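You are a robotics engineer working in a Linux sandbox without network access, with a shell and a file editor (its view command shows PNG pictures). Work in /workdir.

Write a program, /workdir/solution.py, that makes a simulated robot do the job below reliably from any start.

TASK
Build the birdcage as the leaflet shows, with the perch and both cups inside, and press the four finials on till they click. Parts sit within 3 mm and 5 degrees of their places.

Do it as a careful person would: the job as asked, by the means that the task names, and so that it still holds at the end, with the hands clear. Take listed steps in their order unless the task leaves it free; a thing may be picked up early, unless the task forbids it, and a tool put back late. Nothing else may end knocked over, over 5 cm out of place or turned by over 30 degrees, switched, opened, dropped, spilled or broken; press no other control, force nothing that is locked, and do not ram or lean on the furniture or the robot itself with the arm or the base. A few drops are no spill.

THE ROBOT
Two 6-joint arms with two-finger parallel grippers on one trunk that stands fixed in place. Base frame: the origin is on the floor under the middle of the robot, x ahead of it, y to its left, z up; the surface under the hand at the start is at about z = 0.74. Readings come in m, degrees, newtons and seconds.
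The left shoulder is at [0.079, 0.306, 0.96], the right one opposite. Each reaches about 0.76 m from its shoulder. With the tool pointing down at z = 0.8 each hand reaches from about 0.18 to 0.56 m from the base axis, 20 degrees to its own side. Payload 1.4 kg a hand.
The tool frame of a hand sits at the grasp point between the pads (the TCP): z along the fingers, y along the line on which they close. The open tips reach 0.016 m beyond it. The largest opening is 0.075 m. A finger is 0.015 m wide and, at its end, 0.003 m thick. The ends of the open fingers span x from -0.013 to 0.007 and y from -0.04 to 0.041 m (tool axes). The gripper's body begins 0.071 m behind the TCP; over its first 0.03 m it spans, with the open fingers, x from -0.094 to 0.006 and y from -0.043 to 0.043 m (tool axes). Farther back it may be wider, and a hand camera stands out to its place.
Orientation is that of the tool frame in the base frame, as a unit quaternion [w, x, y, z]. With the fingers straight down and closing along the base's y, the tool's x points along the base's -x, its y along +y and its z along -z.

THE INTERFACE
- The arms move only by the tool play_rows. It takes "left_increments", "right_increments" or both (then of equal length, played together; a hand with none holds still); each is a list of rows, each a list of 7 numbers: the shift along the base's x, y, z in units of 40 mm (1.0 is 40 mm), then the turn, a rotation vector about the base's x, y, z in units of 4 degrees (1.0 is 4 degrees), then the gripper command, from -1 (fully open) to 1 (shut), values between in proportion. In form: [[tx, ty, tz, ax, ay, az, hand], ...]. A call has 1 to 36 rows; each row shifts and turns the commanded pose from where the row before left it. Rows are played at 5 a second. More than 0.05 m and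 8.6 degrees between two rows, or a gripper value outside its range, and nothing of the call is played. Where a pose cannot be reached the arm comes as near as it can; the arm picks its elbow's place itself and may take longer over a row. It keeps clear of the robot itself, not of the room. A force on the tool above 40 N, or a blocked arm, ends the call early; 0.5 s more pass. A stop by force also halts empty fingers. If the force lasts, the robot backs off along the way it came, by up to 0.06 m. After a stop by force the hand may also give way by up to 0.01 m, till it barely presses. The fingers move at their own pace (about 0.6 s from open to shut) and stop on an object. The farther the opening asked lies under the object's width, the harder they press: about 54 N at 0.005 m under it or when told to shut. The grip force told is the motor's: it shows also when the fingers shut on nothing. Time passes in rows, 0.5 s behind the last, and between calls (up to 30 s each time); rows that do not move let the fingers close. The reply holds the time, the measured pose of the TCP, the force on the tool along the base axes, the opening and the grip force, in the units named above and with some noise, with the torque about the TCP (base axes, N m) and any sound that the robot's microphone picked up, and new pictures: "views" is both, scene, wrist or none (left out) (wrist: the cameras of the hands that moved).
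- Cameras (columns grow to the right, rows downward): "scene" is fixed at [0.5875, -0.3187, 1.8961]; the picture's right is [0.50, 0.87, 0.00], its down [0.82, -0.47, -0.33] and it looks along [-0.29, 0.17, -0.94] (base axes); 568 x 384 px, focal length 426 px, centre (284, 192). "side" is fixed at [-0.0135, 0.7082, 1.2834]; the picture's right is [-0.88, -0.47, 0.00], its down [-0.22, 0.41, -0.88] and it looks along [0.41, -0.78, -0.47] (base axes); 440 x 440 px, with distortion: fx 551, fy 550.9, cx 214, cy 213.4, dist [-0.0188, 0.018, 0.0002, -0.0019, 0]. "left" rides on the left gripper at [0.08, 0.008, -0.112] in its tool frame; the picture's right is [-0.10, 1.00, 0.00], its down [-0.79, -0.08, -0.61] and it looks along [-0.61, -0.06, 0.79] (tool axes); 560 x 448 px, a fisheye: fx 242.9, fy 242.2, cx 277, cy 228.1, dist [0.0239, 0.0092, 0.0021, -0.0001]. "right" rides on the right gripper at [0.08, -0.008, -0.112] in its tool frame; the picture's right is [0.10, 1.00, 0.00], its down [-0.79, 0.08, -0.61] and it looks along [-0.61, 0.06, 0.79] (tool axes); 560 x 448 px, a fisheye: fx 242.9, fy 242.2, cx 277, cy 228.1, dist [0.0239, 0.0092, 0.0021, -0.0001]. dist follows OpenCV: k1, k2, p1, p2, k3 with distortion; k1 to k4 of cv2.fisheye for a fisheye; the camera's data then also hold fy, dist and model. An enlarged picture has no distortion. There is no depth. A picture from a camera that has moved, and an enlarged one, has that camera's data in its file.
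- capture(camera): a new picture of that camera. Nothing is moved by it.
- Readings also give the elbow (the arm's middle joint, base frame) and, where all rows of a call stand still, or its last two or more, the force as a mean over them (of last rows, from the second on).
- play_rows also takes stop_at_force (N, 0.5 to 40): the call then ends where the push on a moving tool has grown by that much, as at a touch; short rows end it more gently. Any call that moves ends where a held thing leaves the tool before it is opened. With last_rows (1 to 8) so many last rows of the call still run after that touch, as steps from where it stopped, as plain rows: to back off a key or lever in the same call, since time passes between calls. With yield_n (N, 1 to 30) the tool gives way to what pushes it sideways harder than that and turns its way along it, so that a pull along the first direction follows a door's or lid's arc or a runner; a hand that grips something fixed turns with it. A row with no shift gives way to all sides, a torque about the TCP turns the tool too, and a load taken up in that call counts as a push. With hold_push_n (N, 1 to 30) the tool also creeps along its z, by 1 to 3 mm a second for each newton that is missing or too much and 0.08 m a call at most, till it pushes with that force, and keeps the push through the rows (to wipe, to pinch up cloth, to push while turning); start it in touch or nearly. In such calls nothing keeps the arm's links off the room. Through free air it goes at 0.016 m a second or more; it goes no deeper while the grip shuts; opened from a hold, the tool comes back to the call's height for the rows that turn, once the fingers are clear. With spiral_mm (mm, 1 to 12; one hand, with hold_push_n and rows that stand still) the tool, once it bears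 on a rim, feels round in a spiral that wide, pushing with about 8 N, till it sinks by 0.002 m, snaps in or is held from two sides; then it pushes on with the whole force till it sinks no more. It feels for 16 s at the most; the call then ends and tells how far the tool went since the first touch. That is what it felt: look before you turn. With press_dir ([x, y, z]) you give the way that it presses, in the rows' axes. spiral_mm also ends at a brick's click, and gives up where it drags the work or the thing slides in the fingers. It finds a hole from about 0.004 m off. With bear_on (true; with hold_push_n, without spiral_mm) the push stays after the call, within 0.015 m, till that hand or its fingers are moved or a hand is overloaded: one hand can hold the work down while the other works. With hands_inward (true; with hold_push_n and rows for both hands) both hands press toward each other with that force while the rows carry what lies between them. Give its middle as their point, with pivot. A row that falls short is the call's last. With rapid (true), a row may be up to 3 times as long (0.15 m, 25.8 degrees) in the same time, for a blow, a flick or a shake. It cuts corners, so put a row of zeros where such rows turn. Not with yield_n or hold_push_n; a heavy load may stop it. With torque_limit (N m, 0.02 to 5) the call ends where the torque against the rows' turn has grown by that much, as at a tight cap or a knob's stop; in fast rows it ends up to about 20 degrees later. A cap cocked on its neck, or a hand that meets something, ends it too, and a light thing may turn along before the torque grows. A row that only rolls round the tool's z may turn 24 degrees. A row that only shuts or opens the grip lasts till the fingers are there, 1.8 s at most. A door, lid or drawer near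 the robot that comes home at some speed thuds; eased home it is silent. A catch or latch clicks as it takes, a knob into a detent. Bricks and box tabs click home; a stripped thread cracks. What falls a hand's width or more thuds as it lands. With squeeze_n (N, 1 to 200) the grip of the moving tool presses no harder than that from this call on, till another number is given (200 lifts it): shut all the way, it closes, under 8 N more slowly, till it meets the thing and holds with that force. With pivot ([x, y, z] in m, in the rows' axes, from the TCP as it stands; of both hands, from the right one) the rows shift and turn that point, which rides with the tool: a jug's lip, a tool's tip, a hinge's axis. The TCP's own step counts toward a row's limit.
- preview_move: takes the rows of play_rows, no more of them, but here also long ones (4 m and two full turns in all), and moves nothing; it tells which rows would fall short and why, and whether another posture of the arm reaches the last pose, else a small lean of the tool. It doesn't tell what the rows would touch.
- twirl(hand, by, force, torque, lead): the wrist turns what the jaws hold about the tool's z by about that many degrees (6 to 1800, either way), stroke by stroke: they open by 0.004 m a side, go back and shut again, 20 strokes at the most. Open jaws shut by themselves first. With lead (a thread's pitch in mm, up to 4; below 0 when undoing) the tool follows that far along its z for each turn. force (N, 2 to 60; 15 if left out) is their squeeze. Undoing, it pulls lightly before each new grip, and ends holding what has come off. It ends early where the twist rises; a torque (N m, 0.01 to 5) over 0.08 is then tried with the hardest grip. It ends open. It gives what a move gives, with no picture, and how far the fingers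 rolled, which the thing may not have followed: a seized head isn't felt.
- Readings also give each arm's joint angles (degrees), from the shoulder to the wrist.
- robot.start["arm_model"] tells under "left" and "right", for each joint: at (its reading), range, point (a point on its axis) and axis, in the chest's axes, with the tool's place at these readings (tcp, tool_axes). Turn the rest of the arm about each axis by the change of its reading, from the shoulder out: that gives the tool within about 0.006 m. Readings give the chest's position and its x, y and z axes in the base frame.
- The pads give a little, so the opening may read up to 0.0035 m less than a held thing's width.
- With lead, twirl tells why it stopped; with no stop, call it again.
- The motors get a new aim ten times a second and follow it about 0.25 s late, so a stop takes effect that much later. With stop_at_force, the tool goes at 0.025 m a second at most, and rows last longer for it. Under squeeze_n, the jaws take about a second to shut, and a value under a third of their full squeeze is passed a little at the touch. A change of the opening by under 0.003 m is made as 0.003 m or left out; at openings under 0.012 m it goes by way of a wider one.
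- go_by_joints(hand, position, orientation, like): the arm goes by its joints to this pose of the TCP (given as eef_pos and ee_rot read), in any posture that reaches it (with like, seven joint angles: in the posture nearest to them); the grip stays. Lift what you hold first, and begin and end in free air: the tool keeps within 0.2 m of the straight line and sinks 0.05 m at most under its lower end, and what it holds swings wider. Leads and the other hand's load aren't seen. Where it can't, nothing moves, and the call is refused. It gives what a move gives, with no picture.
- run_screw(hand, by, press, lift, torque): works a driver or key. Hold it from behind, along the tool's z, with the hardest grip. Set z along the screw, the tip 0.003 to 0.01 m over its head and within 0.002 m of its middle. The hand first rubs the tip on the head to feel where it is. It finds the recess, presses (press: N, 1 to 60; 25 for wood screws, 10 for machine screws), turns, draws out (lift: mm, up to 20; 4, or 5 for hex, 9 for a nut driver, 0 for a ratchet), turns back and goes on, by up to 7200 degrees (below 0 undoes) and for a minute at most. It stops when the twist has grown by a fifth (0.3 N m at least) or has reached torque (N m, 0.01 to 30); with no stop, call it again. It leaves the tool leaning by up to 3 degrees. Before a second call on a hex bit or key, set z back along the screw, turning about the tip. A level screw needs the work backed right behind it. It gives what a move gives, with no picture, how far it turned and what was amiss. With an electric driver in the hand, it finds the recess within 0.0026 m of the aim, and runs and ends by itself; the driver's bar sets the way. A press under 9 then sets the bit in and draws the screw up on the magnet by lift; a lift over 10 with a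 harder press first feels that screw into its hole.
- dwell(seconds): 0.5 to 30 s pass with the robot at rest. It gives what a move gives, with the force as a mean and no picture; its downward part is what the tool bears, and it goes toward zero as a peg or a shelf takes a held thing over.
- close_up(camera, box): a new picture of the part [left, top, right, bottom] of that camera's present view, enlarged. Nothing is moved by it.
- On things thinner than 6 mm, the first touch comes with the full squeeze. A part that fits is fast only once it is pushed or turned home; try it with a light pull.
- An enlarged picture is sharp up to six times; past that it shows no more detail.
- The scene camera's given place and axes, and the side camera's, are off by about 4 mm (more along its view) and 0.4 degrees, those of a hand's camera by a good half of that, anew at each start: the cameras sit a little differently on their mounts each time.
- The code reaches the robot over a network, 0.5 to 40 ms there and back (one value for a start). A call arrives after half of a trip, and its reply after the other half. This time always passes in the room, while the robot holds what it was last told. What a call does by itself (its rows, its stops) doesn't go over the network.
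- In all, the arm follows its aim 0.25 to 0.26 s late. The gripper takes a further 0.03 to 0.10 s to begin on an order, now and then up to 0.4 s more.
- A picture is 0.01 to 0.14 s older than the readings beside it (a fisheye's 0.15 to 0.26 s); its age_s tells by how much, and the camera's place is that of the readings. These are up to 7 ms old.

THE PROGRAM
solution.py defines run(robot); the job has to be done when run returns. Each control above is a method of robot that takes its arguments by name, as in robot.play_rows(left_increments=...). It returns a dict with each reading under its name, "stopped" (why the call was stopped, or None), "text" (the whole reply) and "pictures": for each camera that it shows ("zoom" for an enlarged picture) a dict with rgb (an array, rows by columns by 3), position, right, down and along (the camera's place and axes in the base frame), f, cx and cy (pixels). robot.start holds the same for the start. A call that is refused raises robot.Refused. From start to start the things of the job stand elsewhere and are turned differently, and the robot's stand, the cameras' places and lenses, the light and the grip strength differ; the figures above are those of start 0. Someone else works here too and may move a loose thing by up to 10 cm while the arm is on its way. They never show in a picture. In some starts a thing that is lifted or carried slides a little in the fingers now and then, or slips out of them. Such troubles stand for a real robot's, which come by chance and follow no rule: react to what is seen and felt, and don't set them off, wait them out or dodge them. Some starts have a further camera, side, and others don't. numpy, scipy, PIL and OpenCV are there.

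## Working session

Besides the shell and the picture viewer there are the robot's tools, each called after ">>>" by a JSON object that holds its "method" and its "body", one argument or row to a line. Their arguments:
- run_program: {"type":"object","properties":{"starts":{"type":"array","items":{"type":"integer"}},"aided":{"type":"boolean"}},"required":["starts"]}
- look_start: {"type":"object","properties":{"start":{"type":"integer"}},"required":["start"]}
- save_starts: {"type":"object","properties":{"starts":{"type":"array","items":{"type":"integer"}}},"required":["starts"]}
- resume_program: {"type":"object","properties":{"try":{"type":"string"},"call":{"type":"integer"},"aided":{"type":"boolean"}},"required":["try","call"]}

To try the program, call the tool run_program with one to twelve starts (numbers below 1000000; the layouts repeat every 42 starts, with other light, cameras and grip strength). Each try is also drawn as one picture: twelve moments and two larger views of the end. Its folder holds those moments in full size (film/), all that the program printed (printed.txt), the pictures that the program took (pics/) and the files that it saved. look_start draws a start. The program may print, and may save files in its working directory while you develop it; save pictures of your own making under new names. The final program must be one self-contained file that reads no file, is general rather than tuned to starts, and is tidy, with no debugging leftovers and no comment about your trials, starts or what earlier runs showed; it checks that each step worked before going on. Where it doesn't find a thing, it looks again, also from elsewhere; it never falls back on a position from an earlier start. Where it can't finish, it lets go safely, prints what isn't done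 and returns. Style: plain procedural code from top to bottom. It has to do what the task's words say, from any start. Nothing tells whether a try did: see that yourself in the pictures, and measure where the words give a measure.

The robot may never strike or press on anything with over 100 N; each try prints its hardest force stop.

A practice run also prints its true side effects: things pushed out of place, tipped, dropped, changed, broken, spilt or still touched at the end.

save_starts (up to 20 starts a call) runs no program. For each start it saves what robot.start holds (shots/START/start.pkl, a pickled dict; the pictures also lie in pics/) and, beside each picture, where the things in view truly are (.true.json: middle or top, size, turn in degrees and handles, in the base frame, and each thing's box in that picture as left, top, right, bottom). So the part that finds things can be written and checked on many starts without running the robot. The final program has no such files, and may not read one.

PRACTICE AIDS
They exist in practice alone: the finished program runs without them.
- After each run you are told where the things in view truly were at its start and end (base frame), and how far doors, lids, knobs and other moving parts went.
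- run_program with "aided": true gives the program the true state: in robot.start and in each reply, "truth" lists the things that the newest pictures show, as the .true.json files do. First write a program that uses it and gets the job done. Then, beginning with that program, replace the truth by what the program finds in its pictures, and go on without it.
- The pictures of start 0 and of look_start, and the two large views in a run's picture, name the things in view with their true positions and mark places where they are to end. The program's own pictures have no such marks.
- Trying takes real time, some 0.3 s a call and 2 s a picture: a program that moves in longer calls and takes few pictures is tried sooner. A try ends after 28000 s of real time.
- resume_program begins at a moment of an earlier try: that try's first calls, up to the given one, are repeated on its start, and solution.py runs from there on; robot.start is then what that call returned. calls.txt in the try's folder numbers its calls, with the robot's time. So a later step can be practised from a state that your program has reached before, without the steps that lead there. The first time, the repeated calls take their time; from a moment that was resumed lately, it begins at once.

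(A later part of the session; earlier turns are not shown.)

```bash
cd /workdir; cat src/55_looking.py src/60_survey.py
```

```text
# ---------------------------------------------------------------- looking with a hand's camera

def enlarged(robot, name, cam, points):
    """A close-up of a camera's view that holds these points."""
    pixels = project(cam, points)
    rows, columns = cam['rgb'].shape[:2]
    aspect, least = (np.array([columns / rows, 1]), 26) if name == 'scene' else (np.ones(2), 42)
    half = min(max((np.ptp(pixels, axis=0) / aspect).max() / 2 + 6, least), rows / 2.7) * aspect
    middle = np.clip((pixels.min(0) + pixels.max(0)) / 2, half, [columns, rows] - half)
    reply = robot.close_up(camera=name, box=[int(v) for v in (*(middle - half), *(middle + half))])
    return dict(camera(reply['pictures']['zoom']), T=cam['T'], screens=cam['screens'])


def corners_of(bodies):
    return np.vstack([apply(T, s['corners']) for part, T in bodies for s in part['solids']])


def mount(hand, cams):
    """Give pictures of a hand the camera's true place, and the fingers and other arm as screens."""
    arm, tool = ARMS[hand], true_tool(hand)
    fingers = dict(finger_shape(arm['opening'] / MM / 2), blur=1.5 * MM)
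    for cam in cams:
        cam.update(T=tool @ arm['mount'], screens=[(fingers, tool)] + arm_bodies(other(hand)))
    return cams


def snapshot(robot, hand):
    cam = camera(robot.capture(camera=hand)['pictures'][hand])
    ARMS[hand]['read'] = cam['T'] @ inv(ARMS[hand]['told mount'])
    return mount(hand, [cam])[0]


def find_mount(hand, picture):
    """Where a hand's camera really sits, from the open fingers in its picture."""
    arm, cam = ARMS[hand], camera(picture)
    arm['told mount'] = cam['T'] = inv(arm['read']) @ cam['T']
    fits = [fit([cam], [(finger_shape(37.45), np.eye(4))], freedom(cam['T'], [2.5] * 3, [0.25] * 3)) for _ in range(3)]
    arm['mount'] = inv(max(fits, key=lambda f: f['share'])['move']) @ cam['T']


def error_slopes(hand):
    """The twist of the true tool for a unit of each error."""
    e, back = ARMS[hand]['error'], inv(true_tool(hand))
    moves = [true_tool(hand, error=e + 1e-6 * step) @ back for step in np.eye(len(e))]
    return np.array([np.r_[T[:3, 3], T[2, 1], T[0, 2], T[1, 0]] for T in moves]).T / 1e-6


def forget_nearby(hand):
    """What was learnt about the error nearby fades as the arm moves on."""
    arm, q = ARMS[hand], joints(hand, ARMS[hand]['read'])
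    keep = np.r_[np.ones(18), [np.exp(-norm(q - arm['looked from']) - 0.01)] * 6]
    arm['error'] = arm['error'] * keep
    arm['doubt'] = arm['doubt'] * np.outer(keep, keep) + np.diag((1 - keep ** 2) * ERROR_SPREAD ** 2)
    arm['looked from'] = q


def locate(hand, cams, names, slack, wide=True, least=0.4):
    """Fit things to a hand's pictures, and share the correction between the arm's errors and their place.

    Slack is how far (mm) the things may have slid on the table, all together."""
    arm = ARMS[hand]
    forget_nearby(hand)
    mount(hand, cams)
    bodies, slopes = bodies_of(names), error_slopes(hand)
    middle = corners_of(bodies).mean(0)
    size = norm((corners_of(bodies) - middle)[:, :2]).max()
    own = freedom(shift(middle), (slack, slack, 0), (0, 0, min(slack * MM / size / DEG, 15)))
    spread = slopes @ arm['doubt'] @ slopes.T + own.T @ own
    twists = np.linalg.cholesky(spread).T
    screens = [PLATFORM] + bodies_of(name for name in THINGS if name not in names)
    screens += load_bodies(hand) + load_bodies(other(hand))
    found = fit(cams, bodies, twists, screens, wide)
    for _ in range(2):
        if found['share'] < least + 0.15:
            found = max(found, fit(cams, bodies, twists * 1.5, screens), key=lambda f: f['share'])
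    if found['share'] < least:
        return False
    seen = np.linalg.solve(spread, found['twist'])
    slid = twist(own.T @ own @ seen)
    tool = slid @ inv(found['move']) @ true_tool(hand)
    gain = arm['doubt'] @ slopes.T @ inv(spread)
    arm['error'] = arm['error'] - arm['doubt'] @ slopes.T @ seen
    arm['doubt'] = arm['doubt'] - gain @ (spread - found['unsure'].T @ found['unsure']) @ gain.T
    for _ in range(2):
        rest = inv(true_tool(hand)) @ tool
        arm['error'][18:] += np.r_[rest[:3, 3], rotation_of(rest)]
    for name in names:
        THINGS[name] = slid @ THINGS[name]
    mount(hand, cams)
    return True


def viewpoints(hand, point, distances, room, tilts=(-15, 0, 15, 30, 45)):
    """Clear postures from which the hand looks at a point."""
    poses = [shift(point) @ pointing(yaw, tilt) @ shift(0, 0, -d) for yaw in np.arange(24) * 15 * DEG
             for tilt in np.array(tilts) * DEG for d in distances]
    q = posture(hand, np.array(poses))
    q = q[leeway(q) > 10 * DEG]
    return q[room_for(hand, q, WIDEST, surroundings(hand)) > room] if len(q) else q


def calibrate(robot, hand, sights):
    """Learn an arm's errors by looking at things whose places are known, from postures far apart."""
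    used = []
    for names, slack in sights:
        options = viewpoints(hand, corners_of(bodies_of(names)).mean(0), (0.15, 0.2, 0.25), 0.045)
        options = options[np.abs(options[:, 5]) < 75 * DEG]
        if len(options):
            apart = np.min([norm((options - q) * [1, 1, 1, 1, 1, 0.5]) for q in used], 0) if used else leeway(options)
            travel(robot, hand, options[apart.argmax()])
            if locate(hand, [snapshot(robot, hand)], names, slack):
                used.append(aimed(hand))
    return len(used)


# ---------------------------------------------------------------- finding things from above

WORK_AREA = ((0.16, 0.76), (-0.8, 0.62))      # in x and in y


def covered(cam, points):
    """Which points are out of the picture, or show behind or in front of a known thing."""
    eye = cam['T'][:3, 3]
    beyond = on_level(cam, project(cam, points), TABLE - MM)
    return ~in_frame(cam, project(cam, points)) | hidden(eye, beyond, [PLATFORM] + bodies_of(THINGS) + cam['screens'])


def scan(cam, bodies, yaws, count):
    """The likeliest few places for bodies that are given in a frame standing on the table."""
    size = norm(corners_of(bodies)[:, :2]).max()
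    cell, grain = (0.11, 0.005) if size > 0.05 else (0.05, 0.002)
    colours = np.unique(np.hstack([part['edges'][:, 12] for part, _ in bodies])).astype(int)
    fits = np.max([colour_map(cam, COLOURS[c]) for c in colours], 0)
    coloured = on_level(cam, np.argwhere(fits > 0.3)[:, ::-1], TABLE + 0.01)[:, :2]
    shifts = np.array(list(itertools.product(np.arange(-0.55 * cell, 0.55 * cell, grain), repeat=2)))
    found = []
    for middle in itertools.product(*(np.arange(low, high, cell) + cell / 2 for low, high in WORK_AREA)):
        if (np.abs(coloured - middle).max(1) < cell / 2 + size / 4).sum() < (100 if size > 0.05 else 2):
            continue
        spots = np.c_[shifts + middle, np.full(len(shifts), TABLE + 0.008)]
        free = shifts[~covered(cam, spots)]
        level = int(np.clip(np.log2(grain * cam['f'] / norm(spots[0] - cam['T'][:3, 3])) + 0.6, 0, 3))
        for yaw in yaws if len(free) else []:
            moved = [(part, place(*middle, TABLE, yaw) @ T) for part, T in bodies]
            e = expected_edges(cam, moved, [], np.eye(6)[:2])
            pick = RNG.permutation(len(e['pixels']))[:200]
            if len(pick) > 20:
                score = match(cam, e, pick, free, level) / (len(pick) + 10)
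                found.append((score.max(), *(free[score.argmax()] + middle), yaw))
    best = []
    for _, x, y, yaw in sorted(found, reverse=True):
        if len(best) < count and all(np.hypot(x - T[0, 3], y - T[1, 3]) > min(size, 0.04) for T in best):
            best.append(place(x, y, TABLE, yaw))
    return best


def overlap(cam, part, T):
    """How well a body's silhouette and the patch of its colour round it cover each other, from 0 to 1."""
    hull = cv2.convexHull((project(cam, corners_of([(part, T)])) * 16).astype(np.int32))
    inside = cv2.fillConvexPoly(np.zeros(cam['rgb'].shape[:2], np.float32), hull, 1, shift=4)
    size = int(np.sqrt(inside.sum()) / 3) * 2 + 1
    seen = colour_map(cam, COLOURS[int(part['edges'][0, 12])]) * cv2.dilate(inside, np.ones((size, size)))
    return np.minimum(seen, inside).sum() / (np.maximum(seen, inside).sum() + 1)


def examine(robot, source, cam, guess, variants, favour=0.0):
    """Fit each variant of a thing to a close-up round a guess: the best one's share, index and place."""
    bodies = [[(part, guess @ T) for part, T in variant] for variant in variants]
    zoom = enlarged(robot, source, cam, corners_of(sum(bodies, [])))
    size = norm(corners_of(variants[0])[:, :2]).max()
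    ahead = unit(guess[:3, 3] - cam['T'][:3, 3])
    twists = np.vstack([freedom(guess, (4, 4, 0), (0, 0, min(0.3 / size, 20))), np.r_[ahead * 6 * MM, 0, 0, 0]])
    fits = [fit([zoom], variant, twists, [PLATFORM] + bodies_of(THINGS)) for variant in bodies]
    covers = [overlap(zoom, variant[0][0], f['move'] @ variant[0][1]) for f, variant in zip(fits, bodies)]
    k = int(np.argmax(np.array([f['share'] for f in fits]) + 2.5 * np.array(covers) + favour))
    T = fits[k]['move'] @ guess
    return max(fits[k]['share'], covers[k] - 0.3), k, place(*on_level(cam, project(cam, T[:3, 3]), TABLE)[:2], TABLE, yaw_of(T))


def rests_of(name):
    """The ways a loose thing may lie on the table: the yaws to scan, and the poses to tell apart up close."""
    if name in FINIALS or name in CUPS and name in FALLEN:
        return np.arange(0, 360, 45), [turn(a * DEG * Z) @ lying(name) for a in range(0, 360, 60)] + [np.eye(4)]
    yaws = {'floor': np.arange(0, 180, 8), 'roof': np.arange(0, 180, 8), 'leaflet': np.arange(-15, 16, 5)}
    return yaws.get(name, [0]), [np.eye(4)] + [turn(np.pi * Z)] * (name == 'floor')


def spot(robot, source, cam, names):
    """Look for things of one kind in a picture, and enter those that are found."""
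    names = [name for name in names if name in missing() or name == 'leaflet' and name not in THINGS]
    if not names:
        return
    yaws, rests = rests_of(names[0])
    inner = {'rack': IN_RACK, 'floor': PLACED}.get(names[0], {})
    variants = [[(shape_of(names[0]), rest)] + [(shape_of(n), rest @ T) for n, T in inner.items()] for rest in rests]
    doubtful = []
    for guess in scan(cam, variants[0], np.array(yaws) * DEG, len(names) + 3):
        if names and not covered(cam, guess[None, :3, 3] + 0.008 * Z)[0]:
            share, k, T = examine(robot, source, cam, guess, variants)
            if share > 0.55 and vacant(T):
                THINGS[names.pop(0)] = T @ rests[k]
            elif share > 0.35:
                doubtful.append((share, T, rests[k]))
    for _, T, rest in sorted(doubtful, key=lambda d: -d[0]):
        if names and vacant(T):
            THINGS[names.pop(0)] = T @ rest


def vacant(T):
    """Whether no known thing takes up this spot on the table."""
    return gap(carried(T, np.array([[0, 0, 0.008, 0.0]])), bodies_of(THINGS)) > 3 * MM


def from_above(robot):
    cam = camera(robot.capture(camera='scene')['pictures']['scene'])
    return dict(cam, screens=arm_bodies('left') + arm_bodies('right'))


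def spot_all(robot, source, cam):
    for names in (['floor'], ['roof'], ['leaflet']):
        spot(robot, source, cam, names)
    if 'rack' not in THINGS:
        spot(robot, source, cam, ['rack'])
        THINGS.update({name: THINGS['rack'] @ T for name, T in IN_RACK.items() if 'rack' in THINGS})
    THINGS.update({name: THINGS['floor'] @ T for name, T in PLACED.items() if 'floor' in THINGS})
    for names in (['water cup'], FINIALS, ['seed cup']):
        spot(robot, source, cam, names)


def missing():
    held = [arm['load'][0] for arm in ARMS.values() if arm['load']]
    return [name for name in ['floor', 'rack', 'roof', *IN_RACK, *CUPS, *FINIALS] if name not in [*THINGS, *held]]


def loose():
    return [name for name in ['roof', *CUPS, *FINIALS] if name in THINGS and THINGS[name][2, 3] < TABLE + 0.02
            and name not in PLACED]


def forget_moved(robot, cam):
    """Forget the loose things that a picture from above no longer shows at their places."""
    for name in loose():
        T = THINGS.pop(name)
        guess = place(*apply(T, grip_of(name)['point'])[:2], TABLE, yaw_of(T))
        if covered(cam, guess[None, :3, 3] + 0.008 * Z)[0] \
                or examine(robot, 'scene', cam, guess, [[(shape_of(name), inv(guess) @ T)]])[0] > 0.4:
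            THINGS[name] = T


def survey(robot, anew=False):
    """Find whatever is not known, from above and failing that with the hands' cameras."""
    if missing() or anew:
        for hand in ARMS:
            park(robot, hand)
        cam = from_above(robot)
        forget_moved(robot, cam)
        spot_all(robot, 'scene', cam)
    for x, y in itertools.product((0.45, 0.28, 0.6), (-0.15, -0.45, 0.15)):
        hand = 'left' if y > 0 else 'right'
        options = viewpoints(hand, (x, y, TABLE), (0.22, 0.3), 0.045) if missing() and not ARMS[hand]['load'] else []
        if len(options):
            park(robot, other(hand))
            travel(robot, hand, options[np.argmax(leeway(options) + RNG.normal(size=len(options)) * 0.1)])
            spot_all(robot, hand, snapshot(robot, hand))
    if missing():
        raise Trouble('nowhere to be seen: ' + ', '.join(missing()))


def wake(robot):
    for table in (THINGS, PLACED, FALLEN):
        table.clear()
    for hand in SIDE:
        T = reading(robot.start, hand)
        ARMS[hand] = {'aim': T, 'grip': -1.0, 'load': None, 'heard': '', 'error': np.zeros(len(ERROR_SPREAD)),
                      'doubt': np.diag(ERROR_SPREAD ** 2), 'looked from': joints(hand, T)}
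    take_readings(robot.start)
    for hand in SIDE:
        find_mount(hand, robot.start['pictures'][hand])
```

```bash
cd /workdir; cat src/70_planning.py src/75_handling.py
```

```text
# ---------------------------------------------------------------- choosing grasps and places

HOVER = 0.05        # how far over a thing the open hand stops to look at it
CLEAR = 0.025       # how far over its seat's mouth a part is brought
TILTS = np.array([pointing(0, tilt) for tilt in np.arange(-180, 180, 5) * DEG])


def grasps_of(name, T):
    """Tool poses in a thing's frame that close about level and come from above while it stands at T."""
    grip = grip_of(name)
    yaws = np.array([shift(grip['point']) @ turn(yaw * Z) for yaw in grip['yaws']])
    grasps = np.vstack(yaws[:, None] @ TILTS @ shift(-grip['pad']))
    tools = T @ grasps
    return grasps[(np.abs(tools[:, 2, 1]) < 0.27) & (tools[:, 2, 2] < -0.55)]


def ease(hand, tools, height):
    """How well tool poses, and the way up from them, suit an arm; below -5 they cannot be taken."""
    free = np.minimum(leeway(posture(hand, tools)), leeway(posture(hand, shift(height * Z) @ tools)))
    tilt = np.arctan2(-tools[..., 2, 0], -tools[..., 2, 2])
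    score = np.minimum(free / (25 * DEG), 1) - 0.5 * (tilt / (45 * DEG) - 0.25) ** 2 - 2 * np.abs(tools[..., 2, 1])
    return np.where((free > 4 * DEG) & (np.abs(tilt) < 56 * DEG), score, -9)


def roominess(hand, tools, height, opening, bodies):
    """The same for the room round the hand."""
    lifts = np.array([shift(h * Z) for h in np.linspace(0, height, int(height / 0.03) + 2)])
    room = room_for(hand, posture(hand, lifts[:, None] @ tools), opening, bodies).min(0)
    return np.where(room > 2.5 * MM, np.minimum(room / (8 * MM), 1), -9)


def plan_move(name, goals, drop, costs=0.0):
    """The best hand, grasp and goal for lifting a thing and lowering it by so much to a goal."""
    start, goals, opening, plans = THINGS[name], np.array(goals), grip_of(name)['opening'], []
    for hand in ARMS:
        grasps = grasps_of(name, start)
        grasps = grasps[ease(hand, start @ grasps, HOVER) > -5]
        score = ease(hand, start @ grasps, HOVER) + ease(hand, goals[:, None] @ grasps, drop) - np.reshape(costs, (-1, 1))
        useful = np.nonzero(score.max(0) > -5)[0]
        if not len(useful):
            continue
        bodies = obstacles(name) if name == 'floor' else obstacles()
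        score[:, useful] += roominess(hand, start @ grasps[useful], HOVER, opening, bodies)
        order = np.argsort(-score, axis=None)[:min((score > -4).sum(), 3000)]
        for first in range(0, len(order), 200):
            goal, grasp = np.unravel_index(order[first:first + 200], score.shape)
            total = score[goal, grasp] + roominess(hand, goals[goal] @ grasps[grasp], drop, opening, obstacles(name))
            k = total.argmax()
            if total[k] > -4:
                plans.append({'score': total[k], 'name': name, 'hand': hand, 'grasp': grasps[grasp[k]],
                              'goal': goals[goal[k]]})
                break
    return best_of(plans)


def best_of(plans):
    return max(filter(None, plans), key=lambda plan: plan['score'], default=None)


def approach_of(name):
    """How high over its seat a part arrives: a panel has to pass the posts' pins too."""
    return grip_of(name)['depth'] + CLEAR + (0.015 if name in PANELS else 0)


def reach(name, floors):
    """For floor poses and each of a part's seats, how well the best grasp suits both taking and fitting."""
    goals = floors[:, None, None] @ SEATS[kind_of(name)]
    result = np.full(goals.shape[:3], -9.0)
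    for hand in ARMS:
        grasps = grasps_of(name, THINGS[name])
        taking = ease(hand, THINGS[name] @ grasps, HOVER)
        for grasp, score in zip(grasps[taking > -5], taking[taking > -5]):
            result = np.maximum(result, np.minimum(score, ease(hand, goals @ grasp, approach_of(name))))
    return result.max(-1)


def worst_reach(names, floors, free):
    """How well like parts can be shared out among these seats, judged by the hardest one."""
    table = [reach(name, floors) for name in names]
    return np.max([np.min([np.ones(len(floors))] + [row[:, k] for row, k in zip(table, order)], 0)
                   for order in itertools.permutations(free, len(names))], 0)


def free_seats(name):
    taken = [T[:3, 3] for T in PLACED.values()] + [np.ones(3)]
    return [k for k, seat in enumerate(SEATS[kind_of(name)]) if norm(taken - seat[0, :3, 3]).min() > MM]


@contextlib.contextmanager
def imagining(floor, placed):
    """Plan as if the floor lay at this pose with these further parts, as {name: seat}, built in."""
    saved = dict(THINGS), dict(PLACED)
    PLACED.update(placed)
    THINGS.update({name: floor @ seat for name, seat in PLACED.items()}, floor=floor)
    yield
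    for table, entries in zip((THINGS, PLACED), saved):
        table.clear()
        table.update(entries)


def rehearse(names, known):
    """Plans that fit all these parts, in the order whose hardest move is the easiest; none if they cannot be."""
    key = tuple((name, *free_seats(name)) for name in names)
    if key not in known:
        orders, floor = [], THINGS['floor']
        for name, k in [(name, k) for name in names for k in free_seats(name)]:
            plan = plan_move(name, floor @ SEATS[kind_of(name)][k], approach_of(name))
            if plan:
                with imagining(floor, {name: inv(floor) @ plan['goal']}):
                    orders.append([plan] + rehearse([like for like in names if like != name], known))
        known[key] = max((plans for plans in orders if len(plans) == len(names)), key=merit, default=[])
    return known[key]


def merit(plans):
    scores = [plan['score'] for plan in plans] or [-9]
    return min(scores) + 0.1 * np.mean(scores)


def footprint(T, margin):
    """The floor's place and the room round it, as a body."""
    return bulk(((-106 - margin, -81 - margin, 0), (106 + margin, 81 + margin, 200))), T


def floor_places():
    """Poses in front of the robot where the floor would be clear of all big things."""
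    floors = np.array([place(x, y, TABLE, yaw * DEG) for x in np.arange(0.28, 0.43, 0.02)
                       for y in np.arange(-0.2, 0.15, 0.02) for yaw in range(0, 360, 15)])
    balls = carried(floors, part_balls(SHAPES['floor']))
    room = gap(balls, bodies_of(name for name in THINGS if name not in ['floor', *CUPS, *FINIALS]))
    return floors[(room > 0.018) & (balls[..., 0].min(1) > 0.215)]


def rehearse_cage(floor):
    """The merit of the hardest step of building the cage on a floor that lies at this pose."""
    placed, merits = {}, []
    for step in (['perch'], POSTS, PANELS[:3], ['door panel'], ['roof']):
        with imagining(floor, placed):
            plans = rehearse(step, {})
        placed.update({plan['name']: inv(floor) @ plan['goal'] for plan in plans})
        merits.append(merit(plans))
    return min(merits)


def work_place():
    """Where the floor should lie so that the arms can bring every part to its seat."""
    floors = floor_places()
    score = worst_reach(POSTS, floors, range(4))
    best = np.argsort(-score)[:150]
    floors, score = floors[best], score[best]
    for names in (['perch'], ['long panel'], ['door panel'], ['short panel 1', 'short panel 2'], ['roof']):
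        score = np.minimum(score, worst_reach(names, floors, range(len(names))))
    score = np.minimum(score, [handiness(FINIALS[0], shift(-0.25 * Y) @ T[None], T)[0] for T in floors])
    score += [0.1 * np.clip((plan_move('floor', [T], 0.03) or {'score': 0})['score'] / 3, 0, 1) for T in floors]
    rehearsed = []
    for k in np.argsort(-score)[:10]:
        rehearsed.append((rehearse_cage(floors[k]), k))
        if max(rehearsed)[0] > 3.7 - 0.15 * len(rehearsed):
            break
    if max(rehearsed)[0] < -5:
        raise Trouble('there is no place to build the cage')
    return floors[max(rehearsed)[1]]


def plan_floor(goal):
    """Bring the floor to its place, or as near to it as one grasp allows."""
    floors = floor_places()
    floors = floors[gap(carried(floors, part_balls(SHAPES['floor'])), bodies_of(CUPS + FINIALS)) > 0.012]
    costs = 1.5 + 4 * norm(floors[:, :3, 3] - goal[:3, 3]) + 0.7 * norm(floors[:, :3, 0] - goal[:3, 0])
    return plan_move('floor', [goal, *floors], 0.03, np.r_[0, costs])


def handiness(name, spots, floor):
    """How well a round part could be brought from each of these spots to the hardest of its seats."""
    grasps = np.array([[shift(grip_of(name)['point']) @ pointing(yaw * DEG, tilt * DEG) for yaw in range(0, 360, 30)]
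                       for tilt in (0, 15, 30, 45)])
    result = []
    for hand in ARMS:
        taking = ease(hand, spots[:, None, None] @ grasps, HOVER).max(-1)
        fitting = ease(hand, floor @ SEATS[kind_of(name)][:, :1, None] @ grasps, approach_of(name)).max(-1)
        result.append(np.minimum(taking[:, None], fitting).max(-1))
    return np.max(result, 0).min(-1)


def room_round(name, floor):
    """What a small part has to keep out of: a cup the floor's place, a finial also the cage's shadow."""
    return footprint(floor, 70 if name in FINIALS else 15)


def lies(name):
    return THINGS[name][2, 2] < 0.7


def awkward(name, floor):
    """Whether a cup or a finial has to be moved before it can be fitted."""
    T = THINGS[name]
    near = gap(carried(T, part_balls(shape_of(name))), [room_round(name, floor)]) < 0
    return lies(name) or near or handiness(name, T[None], floor)[0] < 0.2


def plan_aside(name, floor):
    """Stand a cup or a finial on an open, handy spot; a finial that is hard to stand up is first laid handier."""
    spots = np.array([place(x, y, TABLE) for x in np.arange(0.24, 0.56, 0.04) for y in np.arange(-0.6, 0.45, 0.04)])
    balls = carried(spots, np.array([[0, 0, 0, 0.03]]))
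    room = gap(balls, bodies_of(other for other in THINGS if other != name))
    free = (room > 0.012) & (gap(balls, [room_round(name, floor)]) > 0)
    spots, room = spots[free], room[free]
    cost = 0.5 * norm(spots[:, :3, 3] - THINGS[name][:3, 3]) + 8 * np.maximum(0.04 - room, 0)
    cost += np.minimum(2 * (0.7 - np.minimum(handiness(name, spots, floor), 0.7)), 2)
    spots = np.vstack(spots[:, None] @ [turn(yaw * DEG * Z) for yaw in range(0, 360, 30)])
    cost = np.repeat(cost, 12)
    leans = np.array([0, 10, 20] if lies(name) else [0]) * DEG
    rests = np.array([shift(lying(name)[2, 3] * np.sin(lean) * Z) @ turn(lean * Y) for lean in leans])
    plan = plan_move(name, np.vstack(spots[:, None] @ rests), 0.03, np.ravel(cost[:, None] + 2 * leans))
    if not lies(name) or plan and plan['score'] > 1.5:
        return plan
    grasps, laid = grasps_of(name, lying(name)), spots @ lying(name)
    grasps = grasps[(rests[-1] @ grasps)[:, 2, 2] < -0.55]
    handy = np.max([np.minimum(ease(hand, laid[:, None] @ grasps, HOVER),
                               ease(hand, (spots @ rests[-1])[:, None] @ grasps, 0.03)).max(-1) for hand in ARMS], 0)
    cost += 2 * (1 - np.maximum(handy, -1)) + (norm(spots[:, :3, 3] - THINGS[name][:3, 3]) < 0.05)
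    return best_of([plan, plan_move(name, laid, 0.03, cost)])


# ---------------------------------------------------------------- taking and setting down

def settle(robot, hand, T, tolerance):
    """Creep to a true tool pose against the joints' friction."""
    for _ in range(3):
        if norm(true_tool(hand)[:3, 3] - T[:3, 3]) > tolerance:
            play(robot, hand, [aimed(hand) + 0.6 * (posture(hand, T) - joints(hand, ARMS[hand]['read']))])


def commanded(hand):
    return true_tool(hand, aimed(hand))


def nudge(robot, hand, move, step=0.01, **options):
    """Move the commanded pose by a motion of the world, which keeps its lead over the friction."""
    T = commanded(hand)
    return play(robot, hand, paced(hand, [aimed(hand), *posture(hand, between(T, move @ T, 4))], step), **options)


def levers(hand):
    """How far the tool rises for a radian of each joint."""
    heights = frames(hand, aimed(hand) + 1e-6 * np.eye(7, 6))[-1][:, 2, 3]
    return (heights[:6] - heights[6]) / 1e-6


def give(hand):
    """How far the soft joints give for each newton that the hand presses down with."""
    return (levers(hand) ** 2 / STIFFNESS).sum()


def press_down(robot, hand, depth, force):
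    """Lower the hand by up to this depth, in small steps, till it bears with this force."""
    longest = np.clip(7 * give(hand), 1.5 * MM, 3.5 * MM)
    for step in np.diff(np.linspace(0, depth, int(np.ceil(max(depth, 0) / longest)) + 1)):
        if ARMS[hand]['force'][2] > force:
            break
        if play(robot, hand, posture(hand, between(commanded(hand), shift(-step * Z) @ commanded(hand), 2))):
            break


def unload(robot, hand):
    """Take back the push that the soft joints store."""
    if ARMS[hand]['force'][2] > 4:
        nudge(robot, hand, shift((ARMS[hand]['force'][2] - 2) * give(hand) * Z), 0.005)


def see(robot, hand, names, slack):
    """Find things with a hand's camera, small ones also in a close-up."""
    cam, points = snapshot(robot, hand), corners_of(bodies_of(names))
    cams = [cam] if np.ptp(points, axis=0).max() > 0.06 else [cam, enlarged(robot, hand, cam, points)]
    if not locate(hand, cams, names, slack):
        lose(names[0])


def see_rest(robot, hand, name, T):
    """Look closely at how a small part near this pose rests on the table; gives its pose, or None."""
    rests = rests_of(name)[1]
    guess = place(*apply(T, grip_of(name)['point'])[:2], TABLE, yaw_of(T))
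    favour = np.array([0.2 * (angle((guess @ rest)[:3, 2], T[:3, 2]) < 30 * DEG) for rest in rests])
    variants = [[(shape_of(name), rest)] for rest in rests]
    share, k, found = examine(robot, hand, snapshot(robot, hand), guess, variants, favour)
    return found @ rests[k] if share > 0.45 else None


def lose(name):
    """Forget a thing that is not where it was, so that it is looked for anew."""
    for gone in cage() if name == 'floor' else [name] if name not in IN_RACK else []:
        del THINGS[gone]
    raise Trouble(f'the {name} is not where it was')


def cage():
    return ['floor', *PLACED]


def see_load(hand, cams, shifts=(1, 0.4, 1), turns=(0.5, 1, 0.5)):
    """Find how the load sits between the fingers: about as it was gripped, unless it has clearly slid or swung."""
    arm, tool = ARMS[hand], true_tool(hand)
    name, screens = arm['load'][0], [PLATFORM] + bodies_of(THINGS)
    pad, T = tool @ shift(grip_of(name)['pad']), tool @ arm['gripped']
    found = fit(cams, [(shape_of(name), T)], freedom(pad, shifts, turns), screens)
    best, pose = found['share'], found['move'] @ T
    for drop in (0.002, 0.01, 0.02) if best < 0.62 else ():
        slid = fit(cams, [(shape_of(name), shift(-drop * Z) @ T)], freedom(pad, (3, 0.6, 3), (1.2, 5, 1.2)), screens)
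        if slid['share'] > max(found['share'] + 0.12, best, 0.45) and slid['count'] > 25:
            best, pose = slid['share'], slid['move'] @ shift(-drop * Z) @ T
            arm['gripped'] = inv(tool) @ pose
    if best > 0.3:
        arm['load'] = (name, inv(tool) @ pose)


def take(robot, plan):
    """Come down on a thing, looking on the way, grip it and lift it."""
    name, hand, grasp = plan['name'], plan['hand'], plan['grasp']
    arm, grip = ARMS[hand], grip_of(name)
    park(robot, other(hand))
    arm['grip'] = 1 - 2 * grip['opening'] / WIDEST
    travel(robot, hand, posture(hand, shift(HOVER * Z) @ THINGS[name] @ grasp))
    if name in loose() and len(rests_of(name)[1]) > 1:
        expected = THINGS.pop(name)
        seen = see_rest(robot, hand, name, expected)
        if seen is not None:
            THINGS[name] = seen
        if seen is None or angle(seen[:3, 2], expected[:3, 2]) > 20 * DEG:
            raise Trouble(f'the {name} does not lie as it seemed')
    beside = [n for n in ['rack', *IN_RACK] if name in IN_RACK and n in THINGS and n != name and n not in PLACED]
    see(robot, hand, [name] + beside, 2.5)
    line(robot, hand, shift(0.022 * Z) @ THINGS[name] @ grasp)
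    see(robot, hand, [name], 1.0)
    line(robot, hand, THINGS[name] @ grasp, 0.01)
    settle(robot, hand, THINGS[name] @ grasp, MM)
    held = inv(true_tool(hand)) @ THINGS[name]
    set_grip(robot, hand, 0, squeeze_n=grip['squeeze'])
    if not -4.5 * MM < arm['opening'] - grip['width'] < 2.5 * MM:
        set_grip(robot, hand, grip['opening'], squeeze_n=200)
        nudge(robot, hand, shift(HOVER * Z))
        lose(name)
    arm['gripped'] = shift((held - inv(grasp))[:3, 3] * [1, 0, 1]) @ inv(grasp)
    arm['load'] = (name, arm['gripped'])
    arm['plan'] = dict(plan, start=THINGS.pop(name), tries=0)
    if nudge(robot, hand, shift(grip['lift'] * Z)):
        raise Trouble(f'the {name} does not lift')


def let_go(robot, hand, T):
    """Open the hand, leaving its load at T, and draw it up."""
    arm = ARMS[hand]
    unload(robot, hand)
    name, arm['load'] = arm['load'][0], None
    THINGS[name] = T
    set_grip(robot, hand, grip_of(name)['opening'], squeeze_n=200)
    nudge(robot, hand, shift(0.03 * Z), 0.012)


def set_down(robot, hand, goal):
    """Carry the load to a place on the table and let it go there once it stands."""
    arm = ARMS[hand]
    travel(robot, hand, posture(hand, shift(0.035 * Z) @ goal @ inv(arm['load'][1])))
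    cams = [snapshot(robot, hand)]
    if arm['load'][0] in IN_RACK:
        locate(hand, cams, [name for name in ['rack', *IN_RACK] if name in THINGS and name not in PLACED], 0.5)
    see_load(hand, cams)
    line(robot, hand, shift(0.003 * Z) @ goal @ inv(arm['load'][1]), 0.008)
    press_down(robot, hand, 0.009, 3)
    let_go(robot, hand, goal)


def put_down(robot, hand, goal):
    """Set the load on the table, and look at how it has come to rest."""
    name = ARMS[hand]['load'][0]
    set_down(robot, hand, goal)
    if name in CUPS + FINIALS:
        seen = see_rest(robot, hand, name, THINGS.pop(name))
        if seen is not None:
            THINGS[name] = seen
    else:
        see(robot, hand, [name], 3)


def draw_back(robot, hand):
    """Raise a hand, with what it holds, till it is clear of everything."""
    arm = ARMS[hand]
    unload(robot, hand)
    heights = np.arange(0, 0.2, 0.01)
    q = posture(hand, np.array([shift(h * Z) for h in heights]) @ commanded(hand))
    count = np.argmax(np.r_[leeway(q) < 0, True])
    room = room_for(hand, q[:count], arm['opening'], surroundings(hand), arm['load']) if count else [0]
    height = heights[np.argmax(np.minimum(room, 0.012))]
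    if height and nudge(robot, hand, shift(height * Z), stop_at_force=20) and arm['load']:
        let_go(robot, hand, load_pose(hand))        # it is stuck fast
```

```bash
cd /workdir; cat src/80_fitting.py src/90_job.py; cat tools/devtail.py
```

```text
# ---------------------------------------------------------------- fitting parts into the cage

def nearest_post(point):
    return min(POSTS, key=lambda post: norm(PLACED[post][:3, 3] - point))


def entries_of(name, seat):
    """How a part enters its seat: its pose on the floor at each mouth, its point that leads, the parts it meets."""
    depth = grip_of(name)['depth']
    if name not in PANELS:
        lead = -depth * Z * (name in ['perch', *POSTS])
        return [(shift(depth * Z) @ seat, lead, [nearest_post(seat[:3, 3]), 'roof'] if name in FINIALS else [])]
    half = shape_of(name)['blocks'][0, 1, 0]
    slant = turn(0.009 / (2 * half) * Y)        # one corner goes into its groove 9 mm before the other
    return [(seat @ shift(depth * Z + corner - 0.8 * MM * unit(corner)) @ slant @ shift(-corner), corner,
             [nearest_post(apply(seat, corner))]) for corner in (half * X, -half * X)]


def height_over(hand, pose, point=(0, 0, 0)):
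    """How far a point of the load is above where it would be at this pose on the floor."""
    return apply(load_pose(hand), point)[2] - apply(THINGS['floor'] @ pose, point)[2]


def see_cage(robot, eye, spot=None):
    """Find the cage with a hand's camera, with a close-up of a spot on it; gives the pictures."""
    cams = [snapshot(robot, eye)]
    if spot is not None:
        cams.append(enlarged(robot, eye, cams[0], apply(THINGS['floor'], spot) + 0.012 * np.vstack([np.eye(3), -np.eye(3)])))
    if not locate(eye, cams, cage(), 1.0, least=0.28):
        lose('floor')
    return cams


def miss(robot, hand, eye, pose, point, met):
    """Look how far sideways the load's leading point is off its mouth."""
    cams = see_cage(robot, eye, apply(pose, point) if eye == hand else None)
    if eye == hand:
        see_load(hand, cams)
    else:
        see_load(hand, cams, (2, 2, 2), (0.7, 0.7, 0.7))
    mouth = apply(THINGS['floor'] @ pose, point)
    if met:
        screens = bodies_of(name for name in cage() if name not in met) + load_bodies(hand)
        found = fit(cams, bodies_of(met), freedom(THINGS[met[0]], (0.4, 0.4, 0.3), (0.3, 0.3, 1)), screens)
        mouth = apply(found['move'], mouth) if found['share'] > 0.35 else mouth
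    off, view = apply(load_pose(hand), point) - mouth, cams[0]['T'][:3, 3] - mouth
    if eye == hand and ARMS[hand]['force'][2] > 5 and abs(off[2]) < 5 * MM:
        return off - view * off[2] / view[2]        # it touches, so what seems to be height is distance from the eye
    return off * [1, 1, 0]


def peck(robot, hand, pose, point, sideways, up, down):
    """Lift the load, move it sideways, turn it about its point to match the pose, and lower it again."""
    T = commanded(hand) @ ARMS[hand]['load'][1]
    T = shift(sideways) @ about(apply(T, point), rotation_of(THINGS['floor'] @ pose @ inv(T))) @ commanded(hand)
    heights = np.r_[up, np.linspace(up, up - down, int(down / 0.0017) + 2)]
    play(robot, hand, posture(hand, np.array([shift(h * Z) @ T for h in heights])))


def feel_in(robot, hand, eye, pose, point, met):
    """Try again and again, looking at each miss, till the load's point sinks into its mouth."""
    arm, stray = ARMS[hand], np.zeros(3)
    sideways = -miss(robot, hand, eye, pose, point, met)
    up, down = 0.0, np.clip(height_over(hand, pose, point) + 0.002, 0, 0.008)
    for attempt in range(16):
        peck(robot, hand, pose, point, sideways, up, down)
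        press_down(robot, hand, height_over(hand, pose, point) + 0.007, 7)
        if height_over(hand, pose, point) < -4.2 * MM:
            return
        before, stray = stray, RNG.normal(size=3) * [1, 1, 0] * min(0.12 * attempt, 1) * MM
        sideways = stray - before - 0.8 * (miss(robot, hand, eye, pose, point, met) - before)
        up = 0.004 + max(arm['force'][2], 0) * give(hand)
        down = 0.007
    raise Trouble(f'the {arm["load"][0]} does not go in')


def slide_home(robot, hand, eye, seat):
    """Lower a part that has entered till it sits; where it sticks, ease it and line it up anew."""
    arm, name = ARMS[hand], ARMS[hand]['load'][0]
    for _ in range(4):
        height = height_over(hand, seat)
        if height > 0.02:
            lead = commanded(hand)[2, 3] - true_tool(hand)[2, 3]
            nudge(robot, hand, shift((height + lead) * Z) @ THINGS['floor'] @ seat @ inv(commanded(hand) @ arm['load'][1]))
            nudge(robot, hand, shift((0.006 - height) * Z), 0.008, stop_at_force=14)
        press_down(robot, hand, height_over(hand, seat) + 0.004 + 8 * give(hand), 8)
        if height_over(hand, seat) < (7 if name in PANELS else 3.5) * MM:
            return
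        unload(robot, hand)
        sideways = -miss(robot, hand, eye, seat, np.zeros(3), [])
        peck(robot, hand, seat, np.zeros(3), sideways * min(1, 1.5 * MM / (norm(sideways) + 1e-9)), 0.003, 0.002)
    raise Trouble(f'the {name} does not go home')


def press_till_click(robot, hand, seat):
    """Press a finial straight down, harder and harder, till its catch is heard."""
    arm = ARMS[hand]
    press_down(robot, hand, height_over(hand, seat) + 0.002, 4)
    start, height, clicked = aimed(hand), true_tool(hand)[2, 3], False
    for push in range(4, 60, 4):
        if clicked or arm['force'][2] > 33 or height_over(hand, seat) < -8 * MM:
            break
        clicked = 'snap' in arm['heard'] or 'click' in arm['heard']
        sunk = posture(hand, shift((true_tool(hand)[2, 3] - height) * Z) @ true_tool(hand, start))
        if play(robot, hand, [sunk - push * levers(hand) / STIFFNESS] * 2):
            break
    play(robot, hand, [posture(hand, shift((true_tool(hand)[2, 3] - height) * Z) @ true_tool(hand, start))] * 2)
    if 'snap' not in arm['heard'] and 'click' not in arm['heard']:
        raise Trouble(f'the {arm["load"][0]} does not click')


def watch(robot, eye):
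    """Have the free hand look at the top of the cage from the side; false if it cannot."""
    options = viewpoints(eye, apply(THINGS['floor'], (0, 0, 0.15)), (0.2, 0.25, 0.3), 0.04, (45, 60, 75))
    if len(options):
        distance = norm(true_tool(eye, options)[:, :3, 3] - THINGS['floor'][:3, 3])
        score = np.minimum(leeway(options), 0.4) - 2 * distance - 0.2 * np.abs(options[:, 5])
        travel(robot, eye, options[np.argmax(score + RNG.normal(size=len(score)) * 0.02)])
    return len(options) > 0


def check_seat(robot, eye, name):
    """Look whether a part that was let go is in its seat; if not, it counts as loose again."""
    cams = see_cage(robot, eye)
    screens = bodies_of(other for other in cage() if other != name)
    middle = corners_of(bodies_of([name])).mean(0)
    near = fit(cams, bodies_of([name]), freedom(shift(middle), (1, 1, 1.5), (0.7, 0.7, 1)), screens)
    if near['count'] < 25 or near['share'] > 0.5 and norm(apply(near['move'], middle) - middle) < 3 * MM:
        return
    far = max((fit(cams, bodies_of([name]), freedom(shift(middle), (2, 2, 4), (7, 7, 3)), screens) for _ in range(3)),
              key=lambda found: found['share'])
    off = norm(apply(far['move'], middle) - middle) > 3 * MM or norm(rotation_of(far['move'])) > 5 * DEG
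    if off and far['share'] > 0.5 or max(near['share'], far['share']) < 0.25:
        del PLACED[name]
        THINGS[name] = far['move'] @ THINGS[name]
        if far['share'] <= 0.5:
            del THINGS[name]
        raise Trouble(f'the {name} does not sit right')


def fit_load(robot, hand, seat):
    """Bring the load to its seat, which is given on the floor, and fit it there."""
    arm, name = ARMS[hand], ARMS[hand]['load'][0]
    travel(robot, hand, posture(hand, shift(approach_of(name) * Z) @ THINGS['floor'] @ seat @ inv(arm['load'][1])))
    eye = other(hand) if name == 'roof' and watch(robot, other(hand)) else hand
    if eye == hand:
        see_load(hand, see_cage(robot, hand))
    else:
        see_load(hand, [snapshot(robot, hand)])
        arm['gripped'] = arm['load'][1]
        see_load(hand, see_cage(robot, eye), (4, 4, 4), (1, 1, 1))
        arm['gripped'] = arm['load'][1]
    entries = entries_of(name, seat)
    above = shift((0.027 if name in PANELS else 0.007) * Z) @ THINGS['floor'] @ entries[0][0]
    line(robot, hand, above @ inv(arm['load'][1]), 0.008)
    arm['heard'] = ''
    for entry in entries:
        feel_in(robot, hand, eye, *entry)
    if name in FINIALS:
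        press_till_click(robot, hand, seat)
    else:
        slide_home(robot, hand, eye, seat)
    let_go(robot, hand, THINGS['floor'] @ seat)
    PLACED[name] = seat
    check_seat(robot, eye, name)


# ---------------------------------------------------------------- the job

STEPS = [CUPS, ['perch'], POSTS, PANELS[:3], ['door panel'], ['roof'], FINIALS]


def learn_arms(robot):
    rack = ['rack', *IN_RACK]
    for hand, sights in (('right', [['floor'], ['roof'], ['floor']]), ('left', [['floor'], rack, rack, ['floor']])):
        park(robot, other(hand))
        calibrate(robot, hand, [(names, 2) for names in sights])


def deliver(robot, hand):
    """Bring a hand's load where its plan says; after four failures, back to where it came from."""
    plan = ARMS[hand]['plan']
    plan['tries'] += 1
    if plan['tries'] > 4:
        put_down(robot, hand, plan['start'])
    elif 'seat' in plan:
        fit_load(robot, hand, plan['seat'])
    else:
        put_down(robot, hand, plan['goal'])


def carry_out(robot, plan):
    take(robot, plan)
    deliver(robot, plan['hand'])


def lay_floor(robot, goal, moves):
    """One move toward laying the floor at its place, with the small parts standing clear; true when it is so."""
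    names = [name for name in moves if moves[name] < 5 and awkward(name, goal)]
    plan = next(filter(None, (plan_aside(name, goal) for name in names)), None)
    if plan:
        moves[plan['name']] += 1
    elif norm(THINGS['floor'][:3, 3] - goal[:3, 3]) < 0.012 and angle(THINGS['floor'][:3, 0], goal[:3, 0]) < 6 * DEG:
        return True
    else:
        survey(robot, anew=True)
        if any(moves[name] < 5 and awkward(name, goal) and name not in names for name in moves):
            return False
        plan = plan_floor(goal)
    if not plan:
        raise Trouble('the floor cannot be brought to its place')
    carry_out(robot, plan)
    return False


def add_one(robot, step):
    """One move toward fitting these parts; true when all of them are in."""
    names = [name for name in step if name not in PLACED]
    if not names:
        return True
    if names[0] in CUPS + FINIALS:
        plan = best_of(plan_move(name, THINGS['floor'] @ np.vstack(SEATS[kind_of(name)][free_seats(name)]),
                                 approach_of(name)) for name in names[:1] if not lies(name))
    else:
        plan = next(iter(rehearse(names, {})), None)
    if plan:
        plan['seat'] = inv(THINGS['floor']) @ plan['goal']
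    elif names[0] in CUPS + FINIALS:
        plan = plan_aside(names[0], THINGS['floor'])
    if not plan:
        raise Trouble('out of reach: ' + ', '.join(names))
    carry_out(robot, plan)
    return False


def persist(robot, action, *arguments):
    """Repeat an action till it gives a result; after a mishap, back off, look round and finish what was begun."""
    mishaps = 0
    for _ in range(40):
        try:
            for hand in ARMS if mishaps else []:
                draw_back(robot, hand)
            survey(robot)
            for hand in [hand for hand in ARMS if ARMS[hand]['load']]:
                deliver(robot, hand)
                survey(robot)
            result = action(robot, *arguments)
            if result is not False:
                return result
            mishaps = 0
        except (Trouble, robot.Refused) as trouble:
            mishaps += 1
            if mishaps > 6:
                raise Trouble(str(trouble))
    raise Trouble('the work makes no headway')


def withdraw(robot):
    """Put back whatever the hands still hold, and take them clear."""
    for hand, arm in ARMS.items():
        for _ in range(3):
            with contextlib.suppress(Trouble, robot.Refused):
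                draw_back(robot, hand)
                if arm['load']:
                    set_down(robot, hand, arm['plan']['start'])
                park(robot, hand)
                break


def run(robot):
    wake(robot)
    try:
        persist(robot, learn_arms)
        persist(robot, lay_floor, work_place(), dict.fromkeys(FINIALS + CUPS, 0))
        for step in STEPS:
            persist(robot, add_one, step)
    except Trouble as trouble:
        print(f'Given up: {trouble}. Not fitted:', ', '.join(name for name in sum(STEPS, []) if name not in PLACED))
    withdraw(robot)


# ---- development recorder (never part of the final program)
import pickle, time, traceback, sys as _sys, os as _os
np.set_printoptions(precision=4, suppress=True, linewidth=220)
DEV = {'log': open('dev.txt', 'w'), 'n': 0, 'clock': 0, 'calls': 0, 'reply': None, 'moves': []}
def say(*a):
    print('%6.1f #%d' % (DEV['clock'], DEV['calls']), *a, file=DEV['log'], flush=True)
def off(A, B):
    return '%s %s' % (((A[:3, 3] - B[:3, 3]) / MM).round(1), (rotation_of(A @ inv(B)) / DEG).round(1))
class Rec:
    def __init__(s, r): s.r = r; s.start = r.start; s.Refused = r.Refused
    def __getattr__(s, k):
        def f(**kw):
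            r = getattr(s.r, k)(**kw); DEV['calls'] += 1
            if 'clock' in r: DEV['clock'] = r['clock']; DEV['reply'] = r
            if r.get('truth'): DEV['truth'] = r['truth']
            t = r.get('text', '')
            extra = [l for l in t.split('\n') if l and not l.startswith(('clock', 'head pan', 'left_', 'right_', 'chest', 'stops so', 'left joints', 'right joints')) and k not in ('capture', 'close_up')]
            if 'left_force' in r: DEV['moves'].append((DEV['calls'], {h: (ARMS[h]['aim'].copy(), reading(r, h), r[h + '_force'], r[h + '_torque']) for h in ARMS}))
            if r.get('stopped') or extra: say('!!', k, r.get('stopped'), extra)
            return r
        return f
_fit = fit
def fit(cams, bodies, twists, others=(), wide=True):
    f = _fit(cams, bodies, twists, others, wide)
    DEV['n'] += 1
    DEV.setdefault('fits', {})[DEV['n']] = ([dict({k: v for k, v in c.items() if k not in ('rgb', 'maps')}, sum=int(c['rgb'][::4, ::4].sum())) for c in cams], list(bodies), twists, list(others), wide, f)
    moved = [(p, f['move'] @ T) for p, T in bodies]
    ims = []
    for cam in cams:
        im = cam['rgb'][..., ::-1].copy()
        e = expected_edges(cam, moved, list(others) + cam.get('screens', []), np.eye(6))
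        if len(e['pixels']):
            o, c = measure(cam, e, 1.5)
            for p, oo, cc in zip(e['pixels'].round().astype(int), o, c):
                im[p[1], p[0]:p[0] + 1 + (cam['model'] != 'fisheye')] = im[p[1] + (cam['model'] != 'fisheye'), p[0]:p[0] + 1 + (cam['model'] != 'fisheye')] = (0, 255, 0) if abs(oo) < .9 and cc > .4 else (255, 0, 255)
        ims.append(cv2.copyMakeBorder(im, 0, 560 - im.shape[0], 0, 0, 0) if len(cams) > 1 else im)
    cv2.imwrite('f%04d.jpg' % DEV['n'], np.hstack(ims), [1, 93, cv2.IMWRITE_JPEG_SAMPLING_FACTOR, cv2.IMWRITE_JPEG_SAMPLING_FACTOR_444])
    kind = [k for k, v in SHAPES.items() if v is bodies[0][0]]
    say('  fit %d %s<%s %s x%d share %.2f n %d' % (DEV['n'], _sys._getframe(1).f_code.co_name, _sys._getframe(2).f_code.co_name, kind, len(cams), f['share'], f['count']), off(moved[0][1], bodies[0][1]))
    return f
def dump(name='state.pkl'):
    pickle.dump({'ARMS': ARMS, 'THINGS': THINGS}, open(name, 'wb'))
def checkpoint(label=''):
    say('CHECKPOINT', label); NOTES['label'] = label
    pickle.dump({k: globals()[k] for k in ('ARMS', 'THINGS', 'PLACED', 'NOTES', 'FALLEN') if k in globals()}, open('ck%d.pkl' % DEV['calls'], 'wb'))
def restore():
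    if 'SAVED' not in globals(): return False
    import base64
    DEV['calls'] = SAVED_AT
    for k, v in pickle.loads(base64.b64decode(SAVED)).items():
        globals()[k].clear(); (globals()[k].update if isinstance(v, (dict, set)) else globals()[k].extend)(v)
    return True
def show_things():
    for n, T in THINGS.items():
        if n not in IN_RACK: say(n, T[:3, 3].round(4), round(yaw_of(T) / DEG, 1))
_run = run
def run(robot):
    t = time.process_time()
    try: _run(Rec(robot))
    except Exception:
        say(traceback.format_exc()); print(traceback.format_exc()[-250:] if 'Trouble' not in traceback.format_exc()[-200:] else traceback.format_exc().split('\n')[-2], end=' ')
    dump(); pickle.dump(DEV['moves'], open('moves.pkl', 'wb')); pickle.dump(DEV.get('fits'), open('fits.pkl', 'wb')); say('cpu', time.process_time() - t); print('clock', DEV['clock'], 'calls', DEV['calls'], 'cpu %.0f' % (time.process_time() - t))
def _short(v):
    if isinstance(v, dict) and 'grasp' in v:
        h = v['hand']; return '%s %s %.2f %s>%s' % (v['name'], h, v['score'], (posture(h, THINGS[v['name']] @ v['grasp']) / DEG).round() if v['name'] in THINGS else '', (posture(h, v['goal'] @ v['grasp']) / DEG).round())
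    if isinstance(v, np.ndarray): return (v / MM).round(2) if v.ndim == 1 else '%s/%.0f' % ((v[:3, 3] / MM).round(), yaw_of(v) / DEG)
    if isinstance(v, float): return round(v / MM, 1)
    return v
def _log(name, before=None, after=None):
    f = globals()[name]
    def g(*a, **k):
        if before: before(*a)
        r = f(*a, **k)
        if after: after(r, *a)
        return r
    globals()[name] = g
_st = lambda h, pose, point=(0, 0, 0): (((apply(load_pose(h), point) - apply(THINGS['floor'] @ pose, point)) / MM).round(1), (rotation_of(load_pose(h) @ inv(THINGS['floor'] @ pose)) / DEG).round(1), 'F', ARMS[h]['force'])
_log('take', lambda r, p: say('TAKE', _short(p), 'to', _short(p['goal'])), lambda _, r, p: say('held', ARMS[p['hand']]['opening'], ARMS[p['hand']]['force']))
_log('work_place', None, lambda T: say('WORK', _short(T)))
_log('miss', None, lambda m, r, h, e, pose, point, post: say('miss', _short(m), post or '', *_st(h, pose, point)))
_log('feel_in', None, lambda m, r, h, e, pose, point, post: say('IN', *_st(h, pose, point)))
_log('let_go', lambda r, h, T: say('LETGO', ARMS[h]['load'][0], off(load_pose(h), T), ARMS[h]['force']))
_log('check_seat', None, lambda ok, r, h, n: say('SITS', n))
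_log('press_till_click', None, lambda _, r, h, s: say('CLICK', *_st(h, s)))
_log('add_one', lambda r, names: checkpoint(names[0]))
_log('lay_floor', lambda *a: checkpoint('lay'))
_log('learn_arms', lambda r: show_things())
_log('see_rest', None, lambda T, r, h, n, T0: say('REST', n, T is not None and (off(T, T0), 'lies' if T[2, 2] < .7 else 'stands')))
_cl = see_load
def see_load(hand, *a):
    g = ARMS[hand]['gripped']; _cl(hand, *a)
    if ARMS[hand]['gripped'] is not g: say('SLID', ARMS[hand]['load'][0], off(load_pose(hand), true_tool(hand) @ g))
Trouble.__init__ = lambda s, m: say('TROUBLE', m)
_wake = wake
def wake(robot):
    if restore():
        for k in SKIP[:1 if NOTES['label'] == 'lay' else 3]: globals()[k] = lambda *a: None
    else: _wake(robot)
SKIP = ('learn_arms', 'lay_floor', 'work_place'); NOTES = {}
```

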